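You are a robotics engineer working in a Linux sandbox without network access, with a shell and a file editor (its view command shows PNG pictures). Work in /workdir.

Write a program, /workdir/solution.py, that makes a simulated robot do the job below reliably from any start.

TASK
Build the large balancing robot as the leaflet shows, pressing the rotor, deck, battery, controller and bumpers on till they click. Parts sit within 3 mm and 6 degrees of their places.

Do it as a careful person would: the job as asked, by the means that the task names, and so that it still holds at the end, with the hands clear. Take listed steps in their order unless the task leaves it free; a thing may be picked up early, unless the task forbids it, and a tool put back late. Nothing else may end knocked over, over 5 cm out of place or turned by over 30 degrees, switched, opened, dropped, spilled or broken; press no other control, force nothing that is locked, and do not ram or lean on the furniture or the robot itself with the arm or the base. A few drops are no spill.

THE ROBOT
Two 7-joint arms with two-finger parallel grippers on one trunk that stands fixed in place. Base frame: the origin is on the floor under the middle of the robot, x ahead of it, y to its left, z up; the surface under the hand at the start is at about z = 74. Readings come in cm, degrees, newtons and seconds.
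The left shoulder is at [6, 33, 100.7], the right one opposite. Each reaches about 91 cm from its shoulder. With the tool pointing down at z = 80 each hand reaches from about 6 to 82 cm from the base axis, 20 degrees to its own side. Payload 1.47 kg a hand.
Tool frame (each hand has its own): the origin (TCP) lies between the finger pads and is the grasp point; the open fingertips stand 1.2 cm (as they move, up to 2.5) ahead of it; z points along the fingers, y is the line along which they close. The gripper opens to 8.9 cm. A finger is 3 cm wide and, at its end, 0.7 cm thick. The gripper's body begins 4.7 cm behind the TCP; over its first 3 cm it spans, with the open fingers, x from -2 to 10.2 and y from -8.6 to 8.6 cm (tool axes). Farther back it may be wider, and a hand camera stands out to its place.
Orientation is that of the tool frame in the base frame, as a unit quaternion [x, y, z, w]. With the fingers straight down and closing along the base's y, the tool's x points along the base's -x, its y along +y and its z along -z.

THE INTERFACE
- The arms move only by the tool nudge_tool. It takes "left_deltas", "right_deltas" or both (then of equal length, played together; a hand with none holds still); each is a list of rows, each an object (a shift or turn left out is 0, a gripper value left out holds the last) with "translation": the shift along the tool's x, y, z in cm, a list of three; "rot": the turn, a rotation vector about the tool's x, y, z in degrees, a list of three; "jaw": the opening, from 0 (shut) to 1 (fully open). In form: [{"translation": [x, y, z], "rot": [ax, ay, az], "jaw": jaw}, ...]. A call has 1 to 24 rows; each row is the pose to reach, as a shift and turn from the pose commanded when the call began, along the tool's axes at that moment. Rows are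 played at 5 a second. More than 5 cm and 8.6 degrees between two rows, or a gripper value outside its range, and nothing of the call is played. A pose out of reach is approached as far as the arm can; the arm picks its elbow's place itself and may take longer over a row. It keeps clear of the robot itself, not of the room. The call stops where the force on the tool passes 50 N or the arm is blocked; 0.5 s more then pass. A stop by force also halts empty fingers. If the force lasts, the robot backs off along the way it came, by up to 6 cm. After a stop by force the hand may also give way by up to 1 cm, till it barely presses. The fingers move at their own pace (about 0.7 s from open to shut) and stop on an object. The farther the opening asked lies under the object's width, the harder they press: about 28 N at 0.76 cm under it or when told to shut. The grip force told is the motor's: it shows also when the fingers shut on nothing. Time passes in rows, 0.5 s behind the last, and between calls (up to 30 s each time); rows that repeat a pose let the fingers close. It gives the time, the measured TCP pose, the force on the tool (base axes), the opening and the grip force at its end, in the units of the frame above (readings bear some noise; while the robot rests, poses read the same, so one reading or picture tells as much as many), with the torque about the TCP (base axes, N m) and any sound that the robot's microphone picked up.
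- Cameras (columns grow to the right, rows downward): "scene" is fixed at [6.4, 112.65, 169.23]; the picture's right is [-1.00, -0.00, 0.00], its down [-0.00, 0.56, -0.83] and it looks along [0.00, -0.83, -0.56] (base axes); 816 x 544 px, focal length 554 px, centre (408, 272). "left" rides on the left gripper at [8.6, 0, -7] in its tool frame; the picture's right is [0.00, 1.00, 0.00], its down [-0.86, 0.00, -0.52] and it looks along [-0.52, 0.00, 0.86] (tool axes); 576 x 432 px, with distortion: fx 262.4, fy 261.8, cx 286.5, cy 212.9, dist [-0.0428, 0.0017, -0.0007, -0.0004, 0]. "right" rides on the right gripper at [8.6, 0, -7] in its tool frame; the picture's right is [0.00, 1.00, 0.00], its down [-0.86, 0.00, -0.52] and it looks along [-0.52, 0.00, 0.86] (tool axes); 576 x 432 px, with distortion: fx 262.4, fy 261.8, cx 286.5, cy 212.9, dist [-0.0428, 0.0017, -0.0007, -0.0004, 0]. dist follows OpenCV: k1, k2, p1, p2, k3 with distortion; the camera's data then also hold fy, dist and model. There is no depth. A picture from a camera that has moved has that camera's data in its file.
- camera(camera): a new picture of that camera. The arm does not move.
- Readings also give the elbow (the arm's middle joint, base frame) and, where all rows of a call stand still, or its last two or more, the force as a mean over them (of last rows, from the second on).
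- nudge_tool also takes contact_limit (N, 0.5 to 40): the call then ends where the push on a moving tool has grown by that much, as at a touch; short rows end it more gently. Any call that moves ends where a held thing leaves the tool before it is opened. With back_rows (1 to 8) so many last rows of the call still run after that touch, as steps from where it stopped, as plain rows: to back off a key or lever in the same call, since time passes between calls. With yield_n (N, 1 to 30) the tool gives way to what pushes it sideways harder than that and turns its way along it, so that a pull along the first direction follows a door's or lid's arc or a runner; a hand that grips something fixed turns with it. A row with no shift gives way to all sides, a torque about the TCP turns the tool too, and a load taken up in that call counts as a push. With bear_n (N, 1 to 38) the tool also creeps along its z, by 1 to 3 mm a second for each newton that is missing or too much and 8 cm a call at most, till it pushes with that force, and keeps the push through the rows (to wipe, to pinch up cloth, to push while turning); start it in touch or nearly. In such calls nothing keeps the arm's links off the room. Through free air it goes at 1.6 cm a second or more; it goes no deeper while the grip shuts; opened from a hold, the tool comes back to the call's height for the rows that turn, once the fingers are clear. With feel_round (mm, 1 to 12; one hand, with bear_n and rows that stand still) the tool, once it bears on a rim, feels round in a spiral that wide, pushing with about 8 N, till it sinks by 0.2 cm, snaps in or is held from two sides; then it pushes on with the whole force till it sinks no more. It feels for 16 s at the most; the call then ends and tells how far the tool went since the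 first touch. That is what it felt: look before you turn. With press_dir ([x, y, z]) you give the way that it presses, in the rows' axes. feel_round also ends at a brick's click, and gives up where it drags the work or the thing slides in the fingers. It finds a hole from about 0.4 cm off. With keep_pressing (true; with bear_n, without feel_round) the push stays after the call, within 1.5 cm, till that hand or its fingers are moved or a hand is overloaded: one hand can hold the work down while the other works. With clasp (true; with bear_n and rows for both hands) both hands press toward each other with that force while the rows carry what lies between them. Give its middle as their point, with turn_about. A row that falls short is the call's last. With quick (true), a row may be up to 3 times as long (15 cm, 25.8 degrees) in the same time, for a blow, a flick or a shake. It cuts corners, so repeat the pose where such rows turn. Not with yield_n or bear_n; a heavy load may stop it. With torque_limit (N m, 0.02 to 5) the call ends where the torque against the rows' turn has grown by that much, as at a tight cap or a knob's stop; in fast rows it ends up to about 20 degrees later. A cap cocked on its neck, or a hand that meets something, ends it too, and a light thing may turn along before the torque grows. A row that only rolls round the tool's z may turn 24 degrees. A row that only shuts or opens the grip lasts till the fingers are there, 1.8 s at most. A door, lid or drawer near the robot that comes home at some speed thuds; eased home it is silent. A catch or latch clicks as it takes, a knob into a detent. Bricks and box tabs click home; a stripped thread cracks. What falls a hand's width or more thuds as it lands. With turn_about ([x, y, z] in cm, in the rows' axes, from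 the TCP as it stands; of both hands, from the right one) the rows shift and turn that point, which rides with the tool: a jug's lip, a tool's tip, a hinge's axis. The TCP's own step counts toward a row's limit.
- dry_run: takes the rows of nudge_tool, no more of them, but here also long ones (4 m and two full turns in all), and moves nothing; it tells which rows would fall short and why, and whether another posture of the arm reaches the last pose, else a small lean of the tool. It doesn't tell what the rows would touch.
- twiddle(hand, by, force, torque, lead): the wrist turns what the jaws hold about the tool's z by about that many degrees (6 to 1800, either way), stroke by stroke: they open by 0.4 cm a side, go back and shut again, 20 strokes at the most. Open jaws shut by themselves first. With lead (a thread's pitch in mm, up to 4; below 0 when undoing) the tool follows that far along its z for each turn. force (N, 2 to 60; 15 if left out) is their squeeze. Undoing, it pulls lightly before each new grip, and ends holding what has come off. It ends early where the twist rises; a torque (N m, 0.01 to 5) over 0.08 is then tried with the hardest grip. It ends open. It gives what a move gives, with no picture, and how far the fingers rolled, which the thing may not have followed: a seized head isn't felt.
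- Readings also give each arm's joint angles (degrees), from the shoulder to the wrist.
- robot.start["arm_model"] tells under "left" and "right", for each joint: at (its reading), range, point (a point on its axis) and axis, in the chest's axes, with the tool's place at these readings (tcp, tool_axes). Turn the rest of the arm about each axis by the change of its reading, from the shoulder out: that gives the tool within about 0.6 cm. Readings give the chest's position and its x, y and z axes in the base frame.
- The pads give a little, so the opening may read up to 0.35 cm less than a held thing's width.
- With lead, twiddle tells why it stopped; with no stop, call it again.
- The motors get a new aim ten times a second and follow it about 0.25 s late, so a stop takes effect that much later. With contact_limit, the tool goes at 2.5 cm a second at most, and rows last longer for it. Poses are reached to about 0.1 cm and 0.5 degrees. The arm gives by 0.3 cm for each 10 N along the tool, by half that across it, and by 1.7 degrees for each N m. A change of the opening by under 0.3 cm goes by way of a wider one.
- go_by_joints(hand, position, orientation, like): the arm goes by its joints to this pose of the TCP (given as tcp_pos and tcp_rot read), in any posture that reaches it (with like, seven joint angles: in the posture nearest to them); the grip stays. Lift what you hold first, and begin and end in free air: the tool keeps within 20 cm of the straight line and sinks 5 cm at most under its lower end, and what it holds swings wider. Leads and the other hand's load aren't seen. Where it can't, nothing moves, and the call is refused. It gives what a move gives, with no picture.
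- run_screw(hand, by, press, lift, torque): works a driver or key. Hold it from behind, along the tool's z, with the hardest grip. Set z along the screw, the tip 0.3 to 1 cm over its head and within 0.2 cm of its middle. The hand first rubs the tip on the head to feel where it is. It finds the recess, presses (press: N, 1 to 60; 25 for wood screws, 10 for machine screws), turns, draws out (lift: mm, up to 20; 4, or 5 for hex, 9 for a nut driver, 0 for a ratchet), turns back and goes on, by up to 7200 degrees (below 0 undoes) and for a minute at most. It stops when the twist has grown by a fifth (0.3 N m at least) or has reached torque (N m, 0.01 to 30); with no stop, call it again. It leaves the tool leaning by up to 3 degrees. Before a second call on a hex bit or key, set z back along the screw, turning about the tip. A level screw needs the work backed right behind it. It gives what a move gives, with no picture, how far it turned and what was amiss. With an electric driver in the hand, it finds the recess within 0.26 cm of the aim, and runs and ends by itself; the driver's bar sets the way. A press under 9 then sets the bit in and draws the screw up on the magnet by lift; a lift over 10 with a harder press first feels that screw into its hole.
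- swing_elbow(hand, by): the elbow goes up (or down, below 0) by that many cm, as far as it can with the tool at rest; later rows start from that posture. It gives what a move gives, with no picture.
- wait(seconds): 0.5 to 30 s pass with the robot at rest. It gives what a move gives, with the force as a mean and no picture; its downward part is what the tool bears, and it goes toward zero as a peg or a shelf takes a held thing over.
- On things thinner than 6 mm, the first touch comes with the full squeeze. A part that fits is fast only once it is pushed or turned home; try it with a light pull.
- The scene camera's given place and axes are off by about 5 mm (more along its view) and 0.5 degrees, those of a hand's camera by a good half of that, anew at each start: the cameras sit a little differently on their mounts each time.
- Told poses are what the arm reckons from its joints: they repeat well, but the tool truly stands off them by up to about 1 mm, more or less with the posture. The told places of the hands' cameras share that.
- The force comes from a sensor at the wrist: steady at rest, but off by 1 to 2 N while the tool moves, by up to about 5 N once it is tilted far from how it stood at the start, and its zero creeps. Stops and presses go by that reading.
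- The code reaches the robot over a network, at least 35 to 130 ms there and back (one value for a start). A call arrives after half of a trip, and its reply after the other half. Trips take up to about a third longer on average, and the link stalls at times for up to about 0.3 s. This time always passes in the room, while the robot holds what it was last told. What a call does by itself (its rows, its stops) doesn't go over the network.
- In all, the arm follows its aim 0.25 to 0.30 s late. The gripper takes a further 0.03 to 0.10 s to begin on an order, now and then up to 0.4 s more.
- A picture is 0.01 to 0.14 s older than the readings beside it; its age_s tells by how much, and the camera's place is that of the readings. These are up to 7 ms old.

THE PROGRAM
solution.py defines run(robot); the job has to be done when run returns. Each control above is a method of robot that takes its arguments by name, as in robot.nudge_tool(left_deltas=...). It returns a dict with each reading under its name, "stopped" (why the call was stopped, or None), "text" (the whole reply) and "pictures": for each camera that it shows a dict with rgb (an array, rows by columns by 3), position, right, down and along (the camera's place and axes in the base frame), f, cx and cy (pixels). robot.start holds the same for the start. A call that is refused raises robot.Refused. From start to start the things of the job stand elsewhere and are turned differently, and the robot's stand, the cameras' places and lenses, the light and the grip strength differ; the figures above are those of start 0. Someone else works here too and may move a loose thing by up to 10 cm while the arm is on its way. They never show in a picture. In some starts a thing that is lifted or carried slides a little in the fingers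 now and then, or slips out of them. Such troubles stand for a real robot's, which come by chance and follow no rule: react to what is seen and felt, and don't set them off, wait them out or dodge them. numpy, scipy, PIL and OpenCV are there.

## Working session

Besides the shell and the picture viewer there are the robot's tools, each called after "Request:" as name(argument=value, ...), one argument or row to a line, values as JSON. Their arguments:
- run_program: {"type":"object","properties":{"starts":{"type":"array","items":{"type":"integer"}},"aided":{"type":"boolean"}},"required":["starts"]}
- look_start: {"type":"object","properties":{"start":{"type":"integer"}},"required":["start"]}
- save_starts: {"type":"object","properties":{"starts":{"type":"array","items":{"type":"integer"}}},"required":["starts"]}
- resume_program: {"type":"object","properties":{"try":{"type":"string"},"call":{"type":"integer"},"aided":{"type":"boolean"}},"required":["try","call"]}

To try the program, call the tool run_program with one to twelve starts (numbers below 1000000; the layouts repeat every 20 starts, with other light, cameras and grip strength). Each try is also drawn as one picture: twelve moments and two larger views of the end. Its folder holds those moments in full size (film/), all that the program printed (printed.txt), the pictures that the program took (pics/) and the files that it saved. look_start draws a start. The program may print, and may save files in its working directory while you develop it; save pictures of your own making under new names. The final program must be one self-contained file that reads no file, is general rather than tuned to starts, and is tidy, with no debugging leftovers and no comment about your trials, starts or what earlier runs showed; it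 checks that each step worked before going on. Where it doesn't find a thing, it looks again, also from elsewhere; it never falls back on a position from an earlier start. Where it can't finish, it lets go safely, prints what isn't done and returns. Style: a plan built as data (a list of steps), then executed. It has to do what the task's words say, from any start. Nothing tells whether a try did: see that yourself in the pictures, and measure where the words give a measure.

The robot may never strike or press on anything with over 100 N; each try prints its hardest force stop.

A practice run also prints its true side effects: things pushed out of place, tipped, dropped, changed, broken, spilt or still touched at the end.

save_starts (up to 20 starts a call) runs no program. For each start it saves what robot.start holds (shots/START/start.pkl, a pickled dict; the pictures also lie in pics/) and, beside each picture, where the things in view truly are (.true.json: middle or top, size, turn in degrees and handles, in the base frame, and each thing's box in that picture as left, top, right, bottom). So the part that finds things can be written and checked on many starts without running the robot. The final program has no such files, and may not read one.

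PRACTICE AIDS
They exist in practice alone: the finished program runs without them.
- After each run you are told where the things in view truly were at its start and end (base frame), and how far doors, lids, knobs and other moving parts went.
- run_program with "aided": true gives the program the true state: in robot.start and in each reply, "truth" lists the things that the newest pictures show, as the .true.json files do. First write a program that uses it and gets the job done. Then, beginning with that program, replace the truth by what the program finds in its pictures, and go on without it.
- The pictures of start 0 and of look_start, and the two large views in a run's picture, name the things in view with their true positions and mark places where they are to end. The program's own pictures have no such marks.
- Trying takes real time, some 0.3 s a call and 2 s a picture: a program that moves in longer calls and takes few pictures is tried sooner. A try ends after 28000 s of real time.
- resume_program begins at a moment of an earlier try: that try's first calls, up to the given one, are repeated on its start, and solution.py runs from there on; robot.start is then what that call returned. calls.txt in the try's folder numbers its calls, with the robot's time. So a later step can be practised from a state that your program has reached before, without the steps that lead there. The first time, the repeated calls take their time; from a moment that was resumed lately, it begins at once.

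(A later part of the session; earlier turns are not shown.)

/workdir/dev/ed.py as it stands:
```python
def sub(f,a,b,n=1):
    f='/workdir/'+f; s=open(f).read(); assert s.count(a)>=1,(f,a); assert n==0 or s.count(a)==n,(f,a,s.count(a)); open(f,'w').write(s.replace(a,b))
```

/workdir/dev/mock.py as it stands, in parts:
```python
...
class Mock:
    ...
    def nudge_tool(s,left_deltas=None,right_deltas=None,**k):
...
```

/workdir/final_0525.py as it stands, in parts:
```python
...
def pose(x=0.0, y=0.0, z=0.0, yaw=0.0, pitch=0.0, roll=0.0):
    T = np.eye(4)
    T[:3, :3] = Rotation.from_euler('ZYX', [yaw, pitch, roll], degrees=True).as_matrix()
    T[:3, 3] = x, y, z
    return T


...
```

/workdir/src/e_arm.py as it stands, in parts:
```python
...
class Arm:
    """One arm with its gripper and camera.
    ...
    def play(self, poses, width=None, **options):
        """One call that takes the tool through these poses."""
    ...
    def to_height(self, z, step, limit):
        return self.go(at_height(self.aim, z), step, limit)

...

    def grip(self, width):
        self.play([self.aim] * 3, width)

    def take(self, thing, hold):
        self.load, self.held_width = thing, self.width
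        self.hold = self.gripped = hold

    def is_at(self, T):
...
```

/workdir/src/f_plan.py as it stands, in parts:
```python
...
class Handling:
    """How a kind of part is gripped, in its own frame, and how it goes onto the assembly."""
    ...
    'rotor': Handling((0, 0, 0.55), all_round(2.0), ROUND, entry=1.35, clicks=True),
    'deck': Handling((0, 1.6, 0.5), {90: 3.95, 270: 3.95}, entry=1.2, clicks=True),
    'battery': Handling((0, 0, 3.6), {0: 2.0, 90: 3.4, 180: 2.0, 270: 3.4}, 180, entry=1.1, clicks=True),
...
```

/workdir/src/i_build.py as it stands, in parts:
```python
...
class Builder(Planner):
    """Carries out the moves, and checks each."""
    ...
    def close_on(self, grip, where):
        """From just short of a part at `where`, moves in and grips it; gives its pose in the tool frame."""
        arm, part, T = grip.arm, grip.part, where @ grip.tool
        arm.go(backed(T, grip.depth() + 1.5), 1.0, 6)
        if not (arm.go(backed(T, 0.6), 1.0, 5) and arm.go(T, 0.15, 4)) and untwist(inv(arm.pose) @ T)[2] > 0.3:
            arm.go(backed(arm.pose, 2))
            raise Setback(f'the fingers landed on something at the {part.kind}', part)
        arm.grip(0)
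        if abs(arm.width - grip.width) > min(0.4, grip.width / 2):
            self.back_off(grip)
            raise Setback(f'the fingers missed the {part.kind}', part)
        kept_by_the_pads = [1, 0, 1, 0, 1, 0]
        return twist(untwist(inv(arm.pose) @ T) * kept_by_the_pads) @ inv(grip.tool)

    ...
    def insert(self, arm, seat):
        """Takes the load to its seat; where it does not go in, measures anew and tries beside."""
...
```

View /tmp/s1.png

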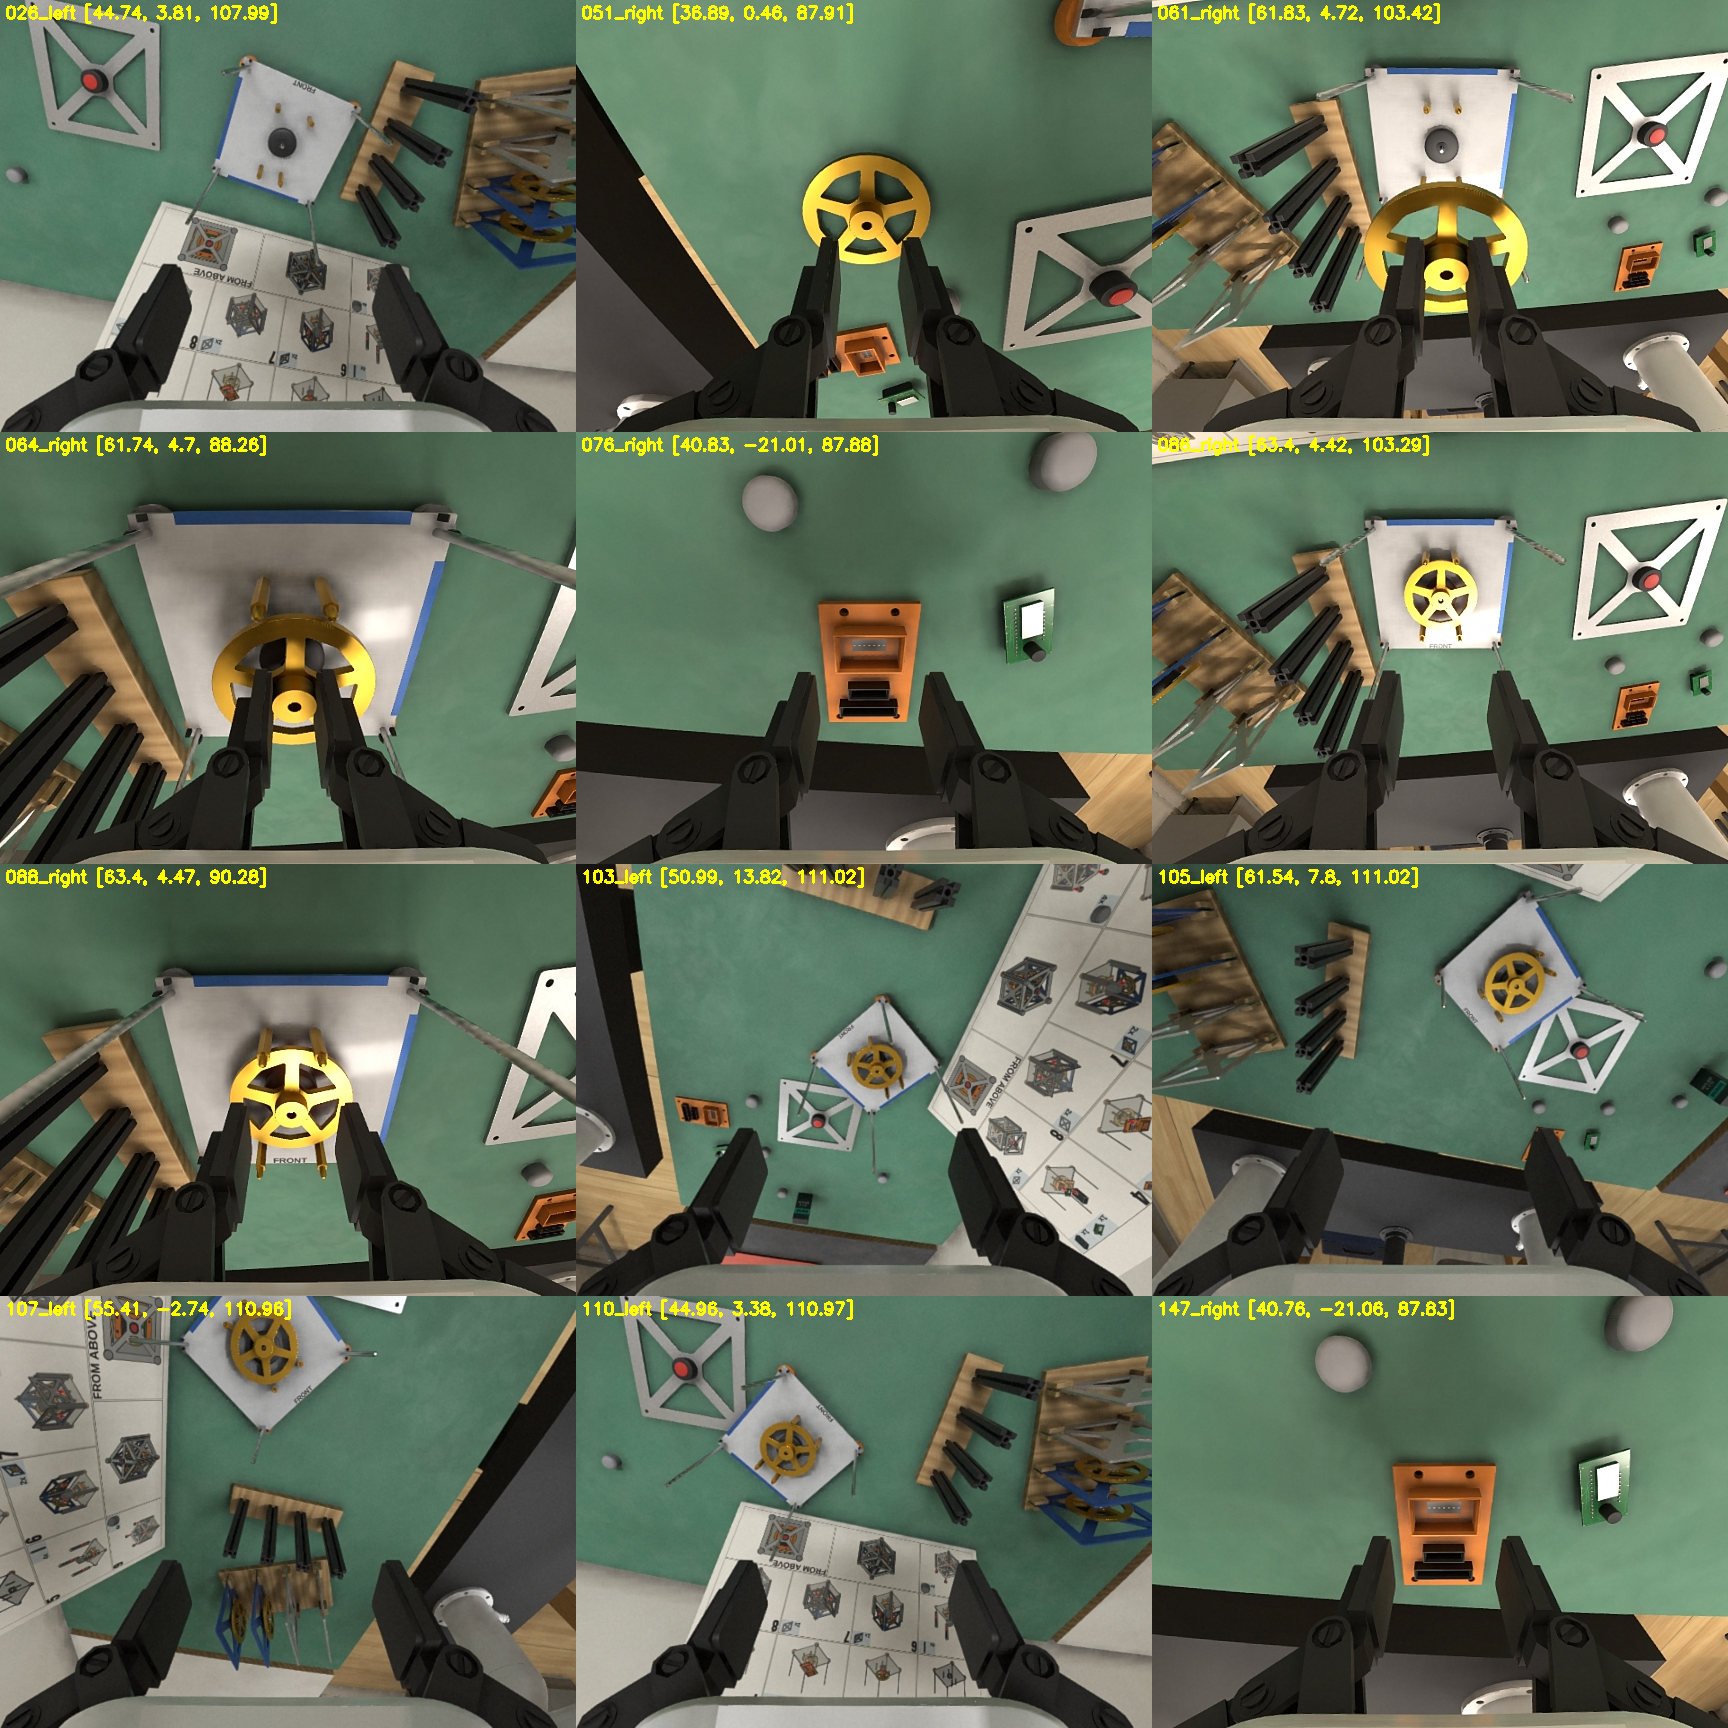

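```bash
cd /workdir; cat > solution.py <<'E'
def run(robot):
    print(robot.start['text'])
    for i in range(2):
        r = robot.nudge_tool(right_deltas=[{'jaw': 0}] * 3)
        print(r['text'])
E
cat mkdev.sh; cat src/z_main.py; grep -n "def tip_reach" -A8 src/*.py; grep -n "deck" src/b_models.py
```

```text
#!/bin/bash
cd /workdir; cat src/[a-z]_*.py dev/trace.py dev/${1:-x4}.py > solution.py; python -c "import ast;ast.parse(open('solution.py').read())"


def run(robot):
    builder = Builder(robot)
    steps = list(PLAN)
    try:
        builder.survey()
        if not builder.persist(builder.prepare):
            raise Unfinished('no room could be made to build in')
        while steps:
            steps.remove(builder.build([step for step in steps if step.kind == steps[0].kind]))
        print('The balancing robot is built.')
    except (Unfinished, Setback, robot.Refused) as trouble:
        print(f'Stopped: {trouble}. Not fitted: {", ".join(step.kind for step in steps)}.')
    builder.let_go()
src/b_models.py:102:def tip_reach(width):
src/b_models.py-103-    """How far the fingertips stand ahead of the TCP: the fingers swing on 5.5 cm links."""
src/b_models.py-104-    return float(np.sqrt(5.5 ** 2 - (width / 2 - 0.94) ** 2) - 3.0)
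src/b_models.py-105-
src/b_models.py-106-
src/b_models.py-107-@functools.cache
src/b_models.py-108-def hand_mask(width):
src/b_models.py-109-    """What of the gripper hides things from its camera at this opening, with a margin, in the tool frame."""
src/b_models.py-110-    tip = tip_reach(width)
45:def deck_solids():
70:    'deck': Shape(deck_solids()),
```

Request:
resume_program(
  try="034_start300",
  call=62,
)

```text
start 300: the program ran to its end; ended at 152 s after 2 calls; force stops 1, the hardest at 50 N; side effects: bot deck is still touched; picture: runs/035_start300/film.png
truly, at the start (base frame, cm): cube floor plate middle [53.2, 5.8, 81.5], turned -97.0 degrees; slotted post middle [43.0, 18.3, 81.4], turned -90.0 degrees; slotted post middle [47.6, 18.3, 81.4], turned -90.0 degrees; slotted post middle [52.2, 18.3, 81.4], turned -90.0 degrees; slotted post middle [56.8, 18.3, 81.4], turned -90.0 degrees; plain face middle [39.2, 33.2, 81.2], turned -65.0 degrees; plain face middle [44.2, 35.6, 81.2], turned -65.0 degrees; blue drive face middle [48.6, 37.6, 81.2], turned -65.0 degrees; blue drive face middle [53.7, 39.9, 81.2], turned -65.0 degrees; cube top plate middle [51.8, -17.3, 74.9], turned -178.0 degrees; brass rotor middle [35.2, -8.0, 74.7], turned 114.0 degrees; orange deck middle [30.6, -22.0, 74.8], turned -85.0 degrees; black battery middle [52.5, -41.7, 77.2], turned -174.0 degrees; green controller middle [34.7, -30.5, 75.0], turned -156.0 degrees; round bumper middle [42.4, -29.0, 74.7], turned 125.0 degrees; round bumper middle [67.6, -30.2, 74.7], turned 163.0 degrees
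truly, at the end (base frame, cm): cube floor plate middle [53.1, 5.8, 81.5], turned -97.0 degrees; slotted post middle [43.0, 18.3, 81.4], turned -90.0 degrees; slotted post middle [47.6, 18.3, 81.4], turned -90.0 degrees; slotted post middle [52.2, 18.3, 81.4], turned -90.0 degrees; slotted post middle [56.8, 18.3, 81.4], turned -90.0 degrees; plain face middle [39.2, 33.2, 81.2], turned -65.0 degrees; plain face middle [44.2, 35.6, 81.2], turned -65.0 degrees; blue drive face middle [48.6, 37.6, 81.2], turned -65.0 degrees; blue drive face middle [53.7, 39.9, 81.2], turned -65.0 degrees; cube top plate middle [51.8, -17.3, 74.9], turned -178.0 degrees; brass rotor middle [53.2, 5.8, 77.4], turned 28.0 degrees; orange deck middle [30.5, -22.0, 74.8], turned -85.0 degrees; green controller middle [34.7, -30.5, 75.0], turned -156.0 degrees; round bumper middle [42.4, -29.0, 74.7], turned 125.0 degrees; round bumper middle [39.5, -16.7, 74.7], turned -67.0 degrees; slotted holder middle [46.8, 36.7, 75.7], turned -65.0 degrees
 [0.1, -0.1, 0.2]
left_torque: [0.03, 0.01, 0.0]
left_width: 8.88
left_grip_force: 0.0
left_joint angles: [-34.9, -30.8, -1.0, 130.1, -0.4, 80.6, 0.7]
left_elbow: [-2.7, 27.12, 128.5]
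right_tcp_pos: [32.19, -21.9, 76.9]
right_tcp_rot: [0.999, 0.046, 0.001, 0.0]
right_ft_force: [0.1, -0.1, 0.2]
right_torque: [0.02, 0.03, 0.0]
right_width: 4.72
right_grip_force: 0.0
right_joint angles: [-18.9, -11.7, 47.5, 165.9, 21.8, 23.5, 2.6]
right_elbow: [4.9, -28.5, 130.1]
right joints allow a turn about the tool's z of: [140.0, -190.0]
chest position: [0.01, -0.0, 100.69]
chest axes: [[1.0, 0.0, 0.0], [0.0, 1.0, 0.0], [0.0, 0.0, 1.0]]
time_s: 150.7
left_tcp_pos: [32.03, 52.01, 106.03]
left_tcp_rot: [0.95, 0.312, 0.002, 0.0]
left_ft_force: [0.2, -0.1, 0.2]
left_mean force: [0.13, -0.14, 0.2]
left_torque: [0.02, 0.02, 0.0]
left_width: 8.88
left_grip_force: 0.1
left_joint angles: [-34.9, -30.9, -1.0, 130.1, -0.4, 80.6, 0.7]
left_elbow: [-2.7, 27.12, 128.5]
right_tcp_pos: [32.21, -21.89, 76.91]
right_tcp_rot: [0.999, 0.046, 0.0, 0.0]
right_ft_force: [0.4, -0.4, 0.9]
right_mean force: [-1.8, -0.45, 6.45]
right_torque: [0.04, -0.01, -0.03]
right_width: 3.92
right_grip_force: 3.1
right_joint angles: [-19.0, -11.6, 47.5, 165.8, 21.7, 23.6, 2.6]
right_elbow: [5.0, -28.61, 130.1]
right joints allow a turn about the tool's z of: [160.0, -190.0]
chest position: [0.01, -0.0, 100.69]
chest axes: [[1.0, 0.0, 0.0], [0.0, 1.0, 0.0], [0.0, 0.0, 1.0]]
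stops so far: 1, the hardest at 50 N
stopped in row 1 (right hand): the force on the tool passed its limit at 50 N (the readings are from after the stop); the commanded pose is now the measured one
time_s: 152.1
left_tcp_pos: [32.03, 52.01, 106.02]
left_tcp_rot: [0.95, 0.312, 0.002, -0.001]
left_ft_force: [0.1, 0.0, 0.0]
left_mean force: [0.09, -0.06, 0.15]
left_torque: [0.0, 0.01, -0.01]
left_width: 8.88
left_grip_force: 0.2
left_joint angles: [-34.9, -30.8, -1.0, 130.1, -0.4, 80.6, 0.7]
left_elbow: [-2.7, 27.12, 128.5]
right_tcp_pos: [32.23, -21.88, 76.94]
right_tcp_rot: [0.999, 0.045, 0.0, -0.001]
right_ft_force: [-0.1, -0.5, 0.0]
right_mean force: [-0.05, -0.15, 0.51]
right_torque: [0.06, 0.0, 0.0]
right_width: 3.97
right_grip_force: 21.3
right_joint angles: [-18.8, -11.6, 47.4, 165.8, 21.9, 23.6, 2.5]
right_elbow: [4.91, -28.6, 130.1]
right joints allow a turn about the tool's z of: [160.0, -190.0]
chest position: [0.01, -0.0, 100.69]
chest axes: [[1.0, 0.0, 0.0], [0.0, 1.0, 0.0], [0.0, 0.0, 1.0]]
stops so far: 1, the hardest at 50 N
```

```bash
cd /workdir; cp final_0525.py solution.py
```

```text
(no output)
```

```bash
cd /workdir; grep -H "Setback" runs/*/printed.txt | sed 's/.*runs.//; s/.printed.txt:/ /' | awk '{$1=""; print}' | sed 's/^ *[0-9. ]*//' | sort | uniq -c | sort -rn | head -40; echo; grep -H -E "assembly is not|floor is not|floor lies" runs/*/printed.txt | head -20; cat dev/ed.py
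```

```text
     25 Setback: the bumper may not stand upright.
     22 Setback: the fingers missed the bumper.
     21 Setback: the post left the fingers.
     16 Setback: the bumper left the fingers.
     15 Setback: the post does not seem to sit in its seat.
     14 Setback: the deck left the fingers.
     13 Setback: the right arm did not get where it was sent.
     12 Setback: the top does not go into its seat.
     12 Setback: the plain face does not go into its seat.
     12 Setback: the bumper has turned in the fingers.
     12 Setback: no hand can bring a post to its seat.
     11 Setback: the fingers missed the top.
     11 Setback: the assembly is not where it was.
     10 Setback: the plain face left the fingers.
     10 Setback: the drive face left the fingers.
     10 Setback: the controller left the fingers.
      9 Setback: the top left the fingers.
      7 Setback: the left arm did not get where it was sent.
      7 Setback: the fingers landed on something at the plain face.
      7 Setback: the bumper is not where it was.
      6 Setback: the rotor left the fingers.
      6 Setback: the battery left the fingers.
      5 Setback: the fingers landed on something at the post.
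      4 Setback: the rotor is not where it was.
      4 Setback: the fingers missed the plain face.
      4 Setback: no hand can bring a bumper to its seat.
      3 Setback: the drive face does not seem to sit in its seat.
      3 Setback: the deck has turned in the fingers.
      3 Setback: the controller may not stand upright.
      2 Setback: the top is not where it was.
      2 Setback: the plain face does not seem to sit in its seat.
      2 Setback: the fingers missed the drive face.
      2 Setback: the deck does not go into its seat.
      2 Setback: the controller is not where it was.
      1 raise Setback(f'the {self.name} arm did not get where it was sent')
      1 raise Setback(f'the {load.kind} left the fingers', load)
      1 Setback: the plain face is not where it was.
      1 Setback: the fingers missed the post.
      1 Setback: the fingers landed on something at the drive face.
      1 Setback: the drive face has turned in the fingers.

runs/015_start5/printed.txt:Setback: the assembly is not where it was.
runs/015_start5/printed.txt:Setback: the assembly is not where it was.
runs/015_start5/printed.txt:Setback: the assembly is not where it was.
runs/015_start5/printed.txt:Setback: the assembly is not where it was.
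runs/015_start5/printed.txt:Setback: the assembly is not where it was.
runs/015_start5/printed.txt:Setback: the assembly is not where it was.
runs/015_start5/printed.txt:Setback: the assembly is not where it was.
runs/015_start5/printed.txt:Setback: the assembly is not where it was.
runs/015_start5/printed.txt:Setback: the assembly is not where it was.
runs/015_start5/printed.txt:Setback: the assembly is not where it was.
runs/019_start0/printed.txt:Setback: the assembly is not where it was.
def sub(f,a,b,n=1):
    f='/workdir/'+f; s=open(f).read(); assert s.count(a)>=1,(f,a); assert n==0 or s.count(a)==n,(f,a,s.count(a)); open(f,'w').write(s.replace(a,b))
```

```bash
cd /workdir; sed -n 1,128p src/b_models.py; cat dev/trace.py | head -80; cat dev/mock.py | head -80
```

```text
# ---------------------------------------------------------------- the parts

SIDE = 14.6
ROD_AT = 6.5
CORNERS = [(-ROD_AT, -ROD_AT), (ROD_AT, -ROD_AT), (ROD_AT, ROD_AT), (-ROD_AT, ROD_AT)]
STANDOFFS = [(-1.4, 4.1), (1.4, 4.1), (-2.0, -3.9), (2.0, -3.9)]
FLOOR_TOP = 1.58
POST_LENGTH = 12.1
POST_PINS, FACE_SLOTS = (-6.9, -2.3, 2.3, 6.9), (-8.4, -2.8, 2.8, 8.4)
UPRIGHT = pose(z=POST_LENGTH / 2, roll=90)


def crossed_frame(side, bar, brace, hub, z0, z1, colour, frame=np.eye(4)):
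    """A square frame with two diagonal braces and a square hub."""
    bars = [box(0, (side - bar) / 2, side, bar, z0, z1, colour, frame @ pose(yaw=yaw))
            for yaw in (0, 90, 180, 270)]
    braces = [box(0, 0, (side - bar) * 2 ** 0.5, brace, z0, z1, colour, frame @ pose(yaw=yaw))
              for yaw in (45, -45)]
    return bars + braces + [box(0, 0, hub, hub, z0, z1, colour, frame)]


def walls(x, y, size_x, size_y, thickness, z0, z1, colour):
    return [solid for s in (-0.5, 0.5) for solid in (
        box(x + s * (size_x - thickness), y, thickness, size_y, z0, z1, colour),
        box(x, y + s * (size_y - thickness), size_x, thickness, z0, z1, colour))]


def floor_solids():
    top = FLOOR_TOP
    solids = [box(0, 0, SIDE, SIDE, top - 0.06, top, 'white'),
              box(0, 0, SIDE - 0.1, SIDE - 0.1, 1.35, top - 0.06, 'table'),
              box(0, 7.06, 10.4, 0.52, top - 0.05, top + 0.01, 'blue'),
              box(7.06, 0, 0.52, 10.4, top - 0.05, top + 0.01, 'blue'),
              disc(0, 0, 3.58, top, 2.4, 'black'), disc(0, 0, 0.5, 2.4, 4.0, 'unsure')]
    for x, y in CORNERS:
        solids += [disc(x, y, 2.2, 0, 1.35, 'unsure'), disc(x, y, 0.5, top, 15.0, 'unsure'),
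                   box(x, y, 1.7, 1.7, top - 0.01, top + 0.02, 'unsure')]
    for x, y in STANDOFFS:
        solids += [disc(x, y, 0.6, top, 4.8, 'brass'), disc(x, y, 0.4, 4.8, 5.6, 'unsure')]
    return solids


def deck_solids():
    return [box(0, 0, 5.62, 9.15, 0, 0.4, 'orange'), *walls(0, 1.95, 3.95, 2.55, 0.2, 0.4, 1.55, 'orange'),
            box(0, 1.95, 1.9, 0.7, 0.39, 0.45, 'black'), box(0, -1.22, 2.57, 0.88, 0.4, 1.25, 'black'),
            box(0, -2.73, 3.78, 0.88, 0.4, 1.25, 'black')]


def controller_solids():
    return [box(0, 0, 4.2, 2.6, 0.85, 1.02, 'board'), box(0, 0.75, 2.1, 0.48, 0, 0.85, 'black'),
            box(0, -0.75, 3.38, 0.48, 0, 0.85, 'black'), box(-0.75, 0, 1.9, 1.08, 1.02, 1.35, 'grey'),
            disc(1.2, 0, 0.8, 1.02, 2.02, 'black')]


def post_solids():
    return [box(0, 0, 0.8, 0.8, 0, POST_LENGTH, 'black')] + [
        box(x, y, 0.57, 0.57, 0, POST_LENGTH, 'black') for x in (-0.5, 0.5) for y in (-0.5, 0.5)]


def face_solids(colour):
    return crossed_frame(POST_LENGTH - 0.02, 1.2, 1.4, 3.6, -0.15, 0.15, colour, UPRIGHT)


SHAPES = {
    'floor': Shape(floor_solids()),
    'rotor': Shape([disc(0, 0, 7.57, 0, 0.45, 'brass'), disc(0, 0, 2.0, 0.45, 1.47, 'brass'),
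                    disc(0, 0, 0.52, 1.46, 1.48, 'black')]),
    'deck': Shape(deck_solids()),
    'battery': Shape([box(0, 0, 3.3, 1.95, 0, 6.3, 'black'), box(0, 0, 3.2, 1.96, 3.9, 5.2, 'teal')]),
    'controller': Shape(controller_solids(), 0.1),
    'post': Shape(post_solids()),
    'drive face': Shape(face_solids('blue') + [disc(0, 0, 7.55, 1.05, 1.48, 'brass', UPRIGHT),
                                               disc(0, 0, 3.5, 0.15, 1.05, 'black', UPRIGHT)]),
    'plain face': Shape(face_solids('steel')),
    'top': Shape(crossed_frame(SIDE, 1.62, 1.42, 3.63, 0.27, 0.3, 'grey')
                 + [disc(0, 0, 2.5, 0.3, 1.62, 'black'), disc(0, 0, 1.55, 1.62, 1.82, 'red')]),
    'bumper': Shape([disc(0, 0, 2.19, 0, 1.0, 'grey'), disc(0, 0, 1.98, 1.0, 1.22, 'grey'),
                     disc(0, 0, 1.2, 1.22, 1.42, 'grey'), disc(0, 0, 0.5, -0.005, 0.01, 'black')], 0.1),
    'post rack': Shape([box(0, 0, 4.95, 18.0, 0, 1.4, 'wood')]
                       + [disc(0, y, 0.45, 1.4, 3.9, 'unsure') for y in POST_PINS]),
    'face rack': Shape([box(0, 0, 13.2, 21.0, 0, 1.2, 'wood')]
                       + [box(x, y + side, 2.0, 0.5, 1.2, 3.3, 'unsure')
                          for x in (-5.4, 5.4) for y in FACE_SLOTS for side in (-0.45, 0.45)]),
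    'leaflet': Shape([box(0, 14.85, 42, 29.7, -0.3, 0, 'pale', pose(z=0.3, roll=60)),
                      box(0, 10.5, 42, 20, 0, 0.3, 'unsure'), box(0, 15.5, 42, 1, 0, 25, 'unsure')], 0.4),
    'shoulder': Shape([disc(0, 0, 15, 0, 34, 'unsure')], 1.0),
}
RACKED = {
    'post rack': [('post', pose(0, y, 1.4)) for y in POST_PINS],
    'face rack': [('drive face' if y > 0 else 'plain face', pose(0, y, 1.2)) for y in FACE_SLOTS],
}


def unpacked(kind):
    """A thing of this kind, facing the robot, and what stands in it."""
    first = Thing(kind, SHAPES[kind], pose(z=TABLE_Z, yaw=-90))
    return [first] + [Thing(part, SHAPES[part], first.pose @ T, first) for part, T in RACKED.get(kind, [])]


def tip_reach(width):
    """How far the fingertips stand ahead of the TCP: the fingers swing on 5.5 cm links."""
    return float(np.sqrt(5.5 ** 2 - (width / 2 - 0.94) ** 2) - 3.0)


@functools.cache
def hand_mask(width):
    """What of the gripper hides things from its camera at this opening, with a margin, in the tool frame."""
    tip = tip_reach(width)
    solids = [box(0.6, 0, 5.6, 10.6, -9, -4.55, 'unsure')]
    for side in (-1, 1):
        solids += [box(0, side * (width / 2 + 0.3), 3.24, 0.84, tip - 3.7, tip + 0.12, 'unsure'),
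                   box(0, side * (width / 2 + 0.7), 2.6, 1.5, tip - 5, tip - 0.8, 'unsure'),
                   box(0, side * (width / 4 + 3.2), 3.0, 6.4, -5, tip - 3.4, 'unsure')]
    return Shape(solids, 2.0)


@functools.cache
def hand_body(width):
    """The room that the gripper and its camera take at this opening, drawn on far up the arm."""
    solids = [box(0, 0, 7.2, 10.8, -30, -4.7, 'unsure'), box(7.3, 0, 7.8, 3.0, -30, -6.1, 'unsure'),
              box(-4.6, 0, 3.0, 3.2, -30, -7.9, 'unsure')]
    for yaw in (0, 180):
        frame = pose(yaw=yaw) @ pose(y=width / 2, z=tip_reach(width), yaw=90, roll=-90)
        solids += [Solid([(0, 0), (0.6, 0), (1.2, 1), (1.2, 3.4), (0, 3.4)], -1.5, 1.5, 'unsure', frame),
                   Solid([(0, 3.4), (1.6, 3.4), (5.2, 5.6), (5.2, 30), (0, 30)], -1.5, 1.5, 'unsure', frame)]
    return Shape(solids, 0.6)


# ================= dev tracing
import time, pickle
T0=time.time()
np.set_printoptions(precision=2,suppress=True,linewidth=200)
def pp(T):
    e=Rotation.from_matrix(T[:3,:3]).as_euler('ZYX',degrees=True)
    return '(%.2f %.2f %.2f | %.2f %.2f %.2f)'%(*T[:3,3],*e)
LOGF=open('trace.txt','w')
def log(*a):
    print(*a,file=LOGF,flush=True)
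def extra(reply):
    return ['CONTACT '+l[11:17] if 'as much as was asked' in l else l[:200] for l in reply['text'].split('\n') if l and not l.startswith(('left_','right_','chest','time_s','left joints','right joints'))]
VIEWS=[]; NCALL=[0]; TRUTH=[]; LAST=[None]
KIND={'cube floor plate':'floor','slotted post':'post','plain face':'plain face','blue drive face':'drive face','cube top plate':'top','brass rotor':'rotor','orange deck':'deck','black battery':'battery','green controller':'controller','round bumper':'bumper'}
class Spy:
    def __init__(s,rb): s.rb=rb; s.start=rb.start; s.Refused=rb.Refused
    def __getattr__(s,k): return getattr(s.rb,k)
    def call(s,name,k):
        try: r=getattr(s.rb,name)(**k)
        except s.rb.Refused as e:
            NCALL[0]+=1; log('  #%d REFUSED'%NCALL[0],name,str(k)[:200],e); raise
        NCALL[0]+=1; LAST[0]=r
        if r.get('truth'): TRUTH.append((NCALL[0],r['truth']))
        return r
    def camera(s,**k):
        r=s.call('camera',k); x=[l for l in r['text'].split('\n') if 'heard' in l]; log('  #%d %s look'%(NCALL[0],k['camera'][0]),*x); return r
    def go_by_joints(s,**k):
        r=s.call('go_by_joints',k); h=k['hand']
        log('  #%d %s t=%.0f joints ->'%(NCALL[0],h[0],r['time_s']),r[h+'_tcp_pos'],np.round(r[h+'_joint angles']).astype(int),'Fz',r[h+'_ft_force'][2],'w',r[h+'_width'],*extra(r)); return r
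    def nudge_tool(s,**k):
        r=s.call('nudge_tool',k); h='left' if 'left_deltas' in k else 'right'; rows=k.pop(h+'_deltas')
        log('  #%d %s t=%.0f n=%d %s%s%s ->'%(NCALL[0],h[0],r['time_s'],len(rows),np.array(rows[-1]['translation']),' jaw %.1f'%(rows[-1]['jaw']*8.88) if 'jaw' in rows[-1] else '',' '+str(k).replace('contact_limit','lim') if k else ''),r[h+'_tcp_pos'],'F',r[h+'_ft_force'],'w',r[h+'_width'],*extra(r)); return r
_look=Arm.look
def look(self):
    v=_look(self); v.n=NCALL[0]
    VIEWS.append((NCALL[0],self.name,self.pose.copy(),self.width,self.mount.copy()))
    return v
Arm.look=look
FITS=[]; HOLDS=[]; QUIET=[False]
_fit=fit
def fit(things,views,scene,sigma,reaches=(8,4,2,2),frame=None):
    before=things[0].pose.copy()
    s=_fit(things,views,scene,sigma,reaches,frame)
    if len(views)<=2 or QUIET[0]:
        if not QUIET[0]: log('     fit %s x%d v%d share %.2f %s moved %s'%(things[0].kind,len(things),len(views),s,pp(things[0].pose),untwist(inv(before)@things[0].pose)))
        FITS.append(([v.n for v in views],[(t.kind,t.pose.copy()) for t in things],[(t.kind,t.pose.copy()) for t in scene if t not in things and t.kind!='hand'],s))
    return s
_best=best_fit
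def best_fit(things,changes,views,*a):
    s,P=_best(things,changes,views,*a)
    if len(views)>2: log('  found',things[0].kind,'share %.2f'%s,pp(P[0]),'scores',np.array([c[0] for c in changes]))
    return s,P
def dump(b):
    pickle.dump(VIEWS,open('views.pkl','wb')); pickle.dump(FITS,open('fits.pkl','wb')); pickle.dump(TRUTH,open('truth.pkl','wb')); pickle.dump(HOLDS,open('holds.pkl','wb'))
def snapshot(b,name):
    pickle.dump(dict(scene=[(t.kind,t.pose,b.scene.index(t.base) if t.base else None) for t in b.scene],table=b.table.corners,mounts=[a.mount for a in b.arms]),open(name,'wb'))
# smoke test: a kinematic mock robot with no physics; pictures are blank and fits are stubbed
from t7 import *
class Mock:
    class Refused(Exception): pass
    def __init__(s,start): s.start=start; s.T={h:Arm(s,h).pose for h in('left','right')}; s.w={'left':8.88,'right':8.88}; s.n=0
    def reply(s,stopped=None,text=''):
        s.n+=1; r=dict(stopped=stopped,text=text,time_s=s.n*2.0)
        for h,T in s.T.items(): r[h+'_tcp_pos']=T[:3,3].tolist(); r[h+'_tcp_rot']=Rotation.from_matrix(T[:3,:3]).as_quat().tolist(); r[h+'_width']=s.w[h]
        return r
    def camera(s,camera):
        C=s.T[camera]@CAMERA_MOUNT; p=dict(s.start['pictures'][camera]); p.update(right=C[:3,0],down=C[:3,1],along=C[:3,2]); return dict(pictures={camera:p})
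    def go_by_joints(s,hand,position,orientation,like):
        T=np.eye(4); T[:3,:3]=Rotation.from_quat(orientation).as_matrix(); T[:3,3]=position; s.T[hand]=T; return s.reply()
    def nudge_tool(s,left_deltas=None,right_deltas=None,**k):
        h='left' if left_deltas else 'right'; rows=left_deltas or right_deltas; assert len(rows)<=24; r=rows[-1]
        s.T[h]=s.T[h]@twist(np.r_[r['translation'],r['rot']])
        if 'jaw' in r: s.w[h]=r['jaw']*8.88 or s.expect
        a=s.b.arms[h=='left']
        if a.load and s.seat is not None and 'contact_limit' in k:
            d=(s.b.floor.pose@s.seat)[2,3]-(s.T[h]@a.hold)[2,3]
            if d>0: s.T[h]=raised(s.T[h],d); return s.reply('contact','heard: snap')
        if a.load and 'contact_limit' in k:
            d=74-replace(a.load,pose=s.T[h]@a.hold).lowest()
            if d>0: s.T[h]=raised(s.T[h],d); return s.reply('contact')
        return s.reply()
import dv
G=Builder.pick.__globals__
G['fit']=lambda *a,**k:0.95
import itertools as it; SK=it.cycle([5,0,4,5,0,0,0,0]); Builder.skew=lambda *a:next(SK)
for st in map(int,sys.argv[1:]):
    b0=bench(st); m=Mock(b0.arms[0].robot.start); b=Builder(m); b.scene,b.table,b.floor=b0.scene,b0.table,b0.floor; m.b=b; m.seat=None
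    co=Builder.close_on; ins=Builder.insert
    def close_on(grip,where): m.expect=grip.width; return co(b,grip,where)
    def insert(arm,seat): m.seat=seat; ins(b,arm,seat); m.seat=None
    b.close_on=close_on; b.insert=insert
    if st==5:
        t=[t for t in b.scene if t.kind=='battery'][0]; t.pose=resting(t.shape,t.pose@pose(roll=90))
    b.persist(b.prepare); steps=list(PLAN)
    while steps: steps.remove(b.build([q for q in steps if q.kind==steps[0].kind]))
    b.let_go(); print(st,'calls',m.n)
```

```bash
cd /workdir; python3 - <<'E'
import sys; sys.path.insert(0,'dev')
from ed import sub
sub('src/e_arm.py','''    def grip(self, width):
        self.play([self.aim] * 3, width)
''','''    def grip(self, width):
        """Sets the fingers, and again where a stop by force has halted them short of their squeeze."""
        for _ in range(3):
            self.play([self.aim] * 3, width)
            if not self.stopped:
                break
''')
sub('src/i_build.py','''        if abs(arm.width - grip.width) > min(0.4, grip.width / 2):''','''        if arm.stopped or abs(arm.width - grip.width) > min(0.4, grip.width / 2):''')
sub('src/f_plan.py',"Handling((0, 1.6, 0.5)","Handling((0, 1.6, 0.6)")
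E
cat src/[a-z]_*.py > final_0620.py; diff final_0525.py final_0620.py
cat final_0620.py > solution.py; cat >> solution.py <<'E'


def run(robot):
    b = Builder(robot); arm = b.arms[0]
    arm.grip(0); print('stopped', arm.stopped, 'width', arm.width)
    arm.to_height(arm.pose[2, 3] + 3, 0.6, 15)
    print(robot.wait(seconds=0.5)['right_grip_force'], arm.width)
E
```

```text
1002c1002,1006
<         self.play([self.aim] * 3, width)
---
>         """Sets the fingers, and again where a stop by force has halted them short of their squeeze."""
>         for _ in range(3):
>             self.play([self.aim] * 3, width)
>             if not self.stopped:
>                 break
1076c1080
<     'deck': Handling((0, 1.6, 0.5), {90: 3.95, 270: 3.95}, entry=1.2, clicks=True),
---
>     'deck': Handling((0, 1.6, 0.6), {90: 3.95, 270: 3.95}, entry=1.2, clicks=True),
1726c1730
<         if abs(arm.width - grip.width) > min(0.4, grip.width / 2):
---
>         if arm.stopped or abs(arm.width - grip.width) > min(0.4, grip.width / 2):
```

Request:
resume_program(
  try="034_start300",
  call=62,
)

```text
start 300: the program ran to its end; ended at 155 s after 4 calls; force stops 1, the hardest at 50 N; side effects: bot deck is still touched; picture: runs/036_start300/film.png
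truly, at the start (base frame, cm): cube floor plate middle [53.2, 5.8, 81.5], turned -97.0 degrees; slotted post middle [43.0, 18.3, 81.4], turned -90.0 degrees; slotted post middle [47.6, 18.3, 81.4], turned -90.0 degrees; slotted post middle [52.2, 18.3, 81.4], turned -90.0 degrees; slotted post middle [56.8, 18.3, 81.4], turned -90.0 degrees; plain face middle [39.2, 33.2, 81.2], turned -65.0 degrees; plain face middle [44.2, 35.6, 81.2], turned -65.0 degrees; blue drive face middle [48.6, 37.6, 81.2], turned -65.0 degrees; blue drive face middle [53.7, 39.9, 81.2], turned -65.0 degrees; cube top plate middle [51.8, -17.3, 74.9], turned -178.0 degrees; brass rotor middle [35.2, -8.0, 74.7], turned 114.0 degrees; orange deck middle [30.6, -22.0, 74.8], turned -85.0 degrees; black battery middle [52.5, -41.7, 77.2], turned -174.0 degrees; green controller middle [34.7, -30.5, 75.0], turned -156.0 degrees; round bumper middle [42.4, -29.0, 74.7], turned 125.0 degrees; round bumper middle [67.6, -30.2, 74.7], turned 163.0 degrees
truly, at the end (base frame, cm): cube floor plate middle [53.1, 5.8, 81.5], turned -97.0 degrees; slotted post middle [43.0, 18.3, 81.4], turned -90.0 degrees; slotted post middle [47.6, 18.3, 81.4], turned -90.0 degrees; slotted post middle [52.2, 18.3, 81.4], turned -90.0 degrees; slotted post middle [56.8, 18.3, 81.4], turned -90.0 degrees; plain face middle [39.2, 33.2, 81.2], turned -65.0 degrees; plain face middle [44.2, 35.6, 81.2], turned -65.0 degrees; blue drive face middle [48.6, 37.6, 81.2], turned -65.0 degrees; blue drive face middle [53.7, 39.9, 81.2], turned -65.0 degrees; cube top plate middle [51.8, -17.3, 74.9], turned -178.0 degrees; brass rotor middle [53.2, 5.8, 77.4], turned 28.0 degrees; orange deck middle [30.5, -22.1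, 77.8], turned -85.0 degrees; green controller middle [34.7, -30.5, 75.0], turned -156.0 degrees; round bumper middle [42.4, -29.0, 74.7], turned 125.0 degrees; round bumper middle [39.5, -16.7, 74.7], turned -67.0 degrees; slotted holder middle [46.8, 36.7, 75.7], turned -65.0 degrees
stopped None width 3.97
21.5 3.97
```

```bash
cd /workdir; cp final_0620.py solution.py; cd dev && timeout 200 python3 mock.py 3 2>&1 | tail -3; cd ..; cmp solution.py final_0620.py && echo same
```

```text
3 calls 369
same
```

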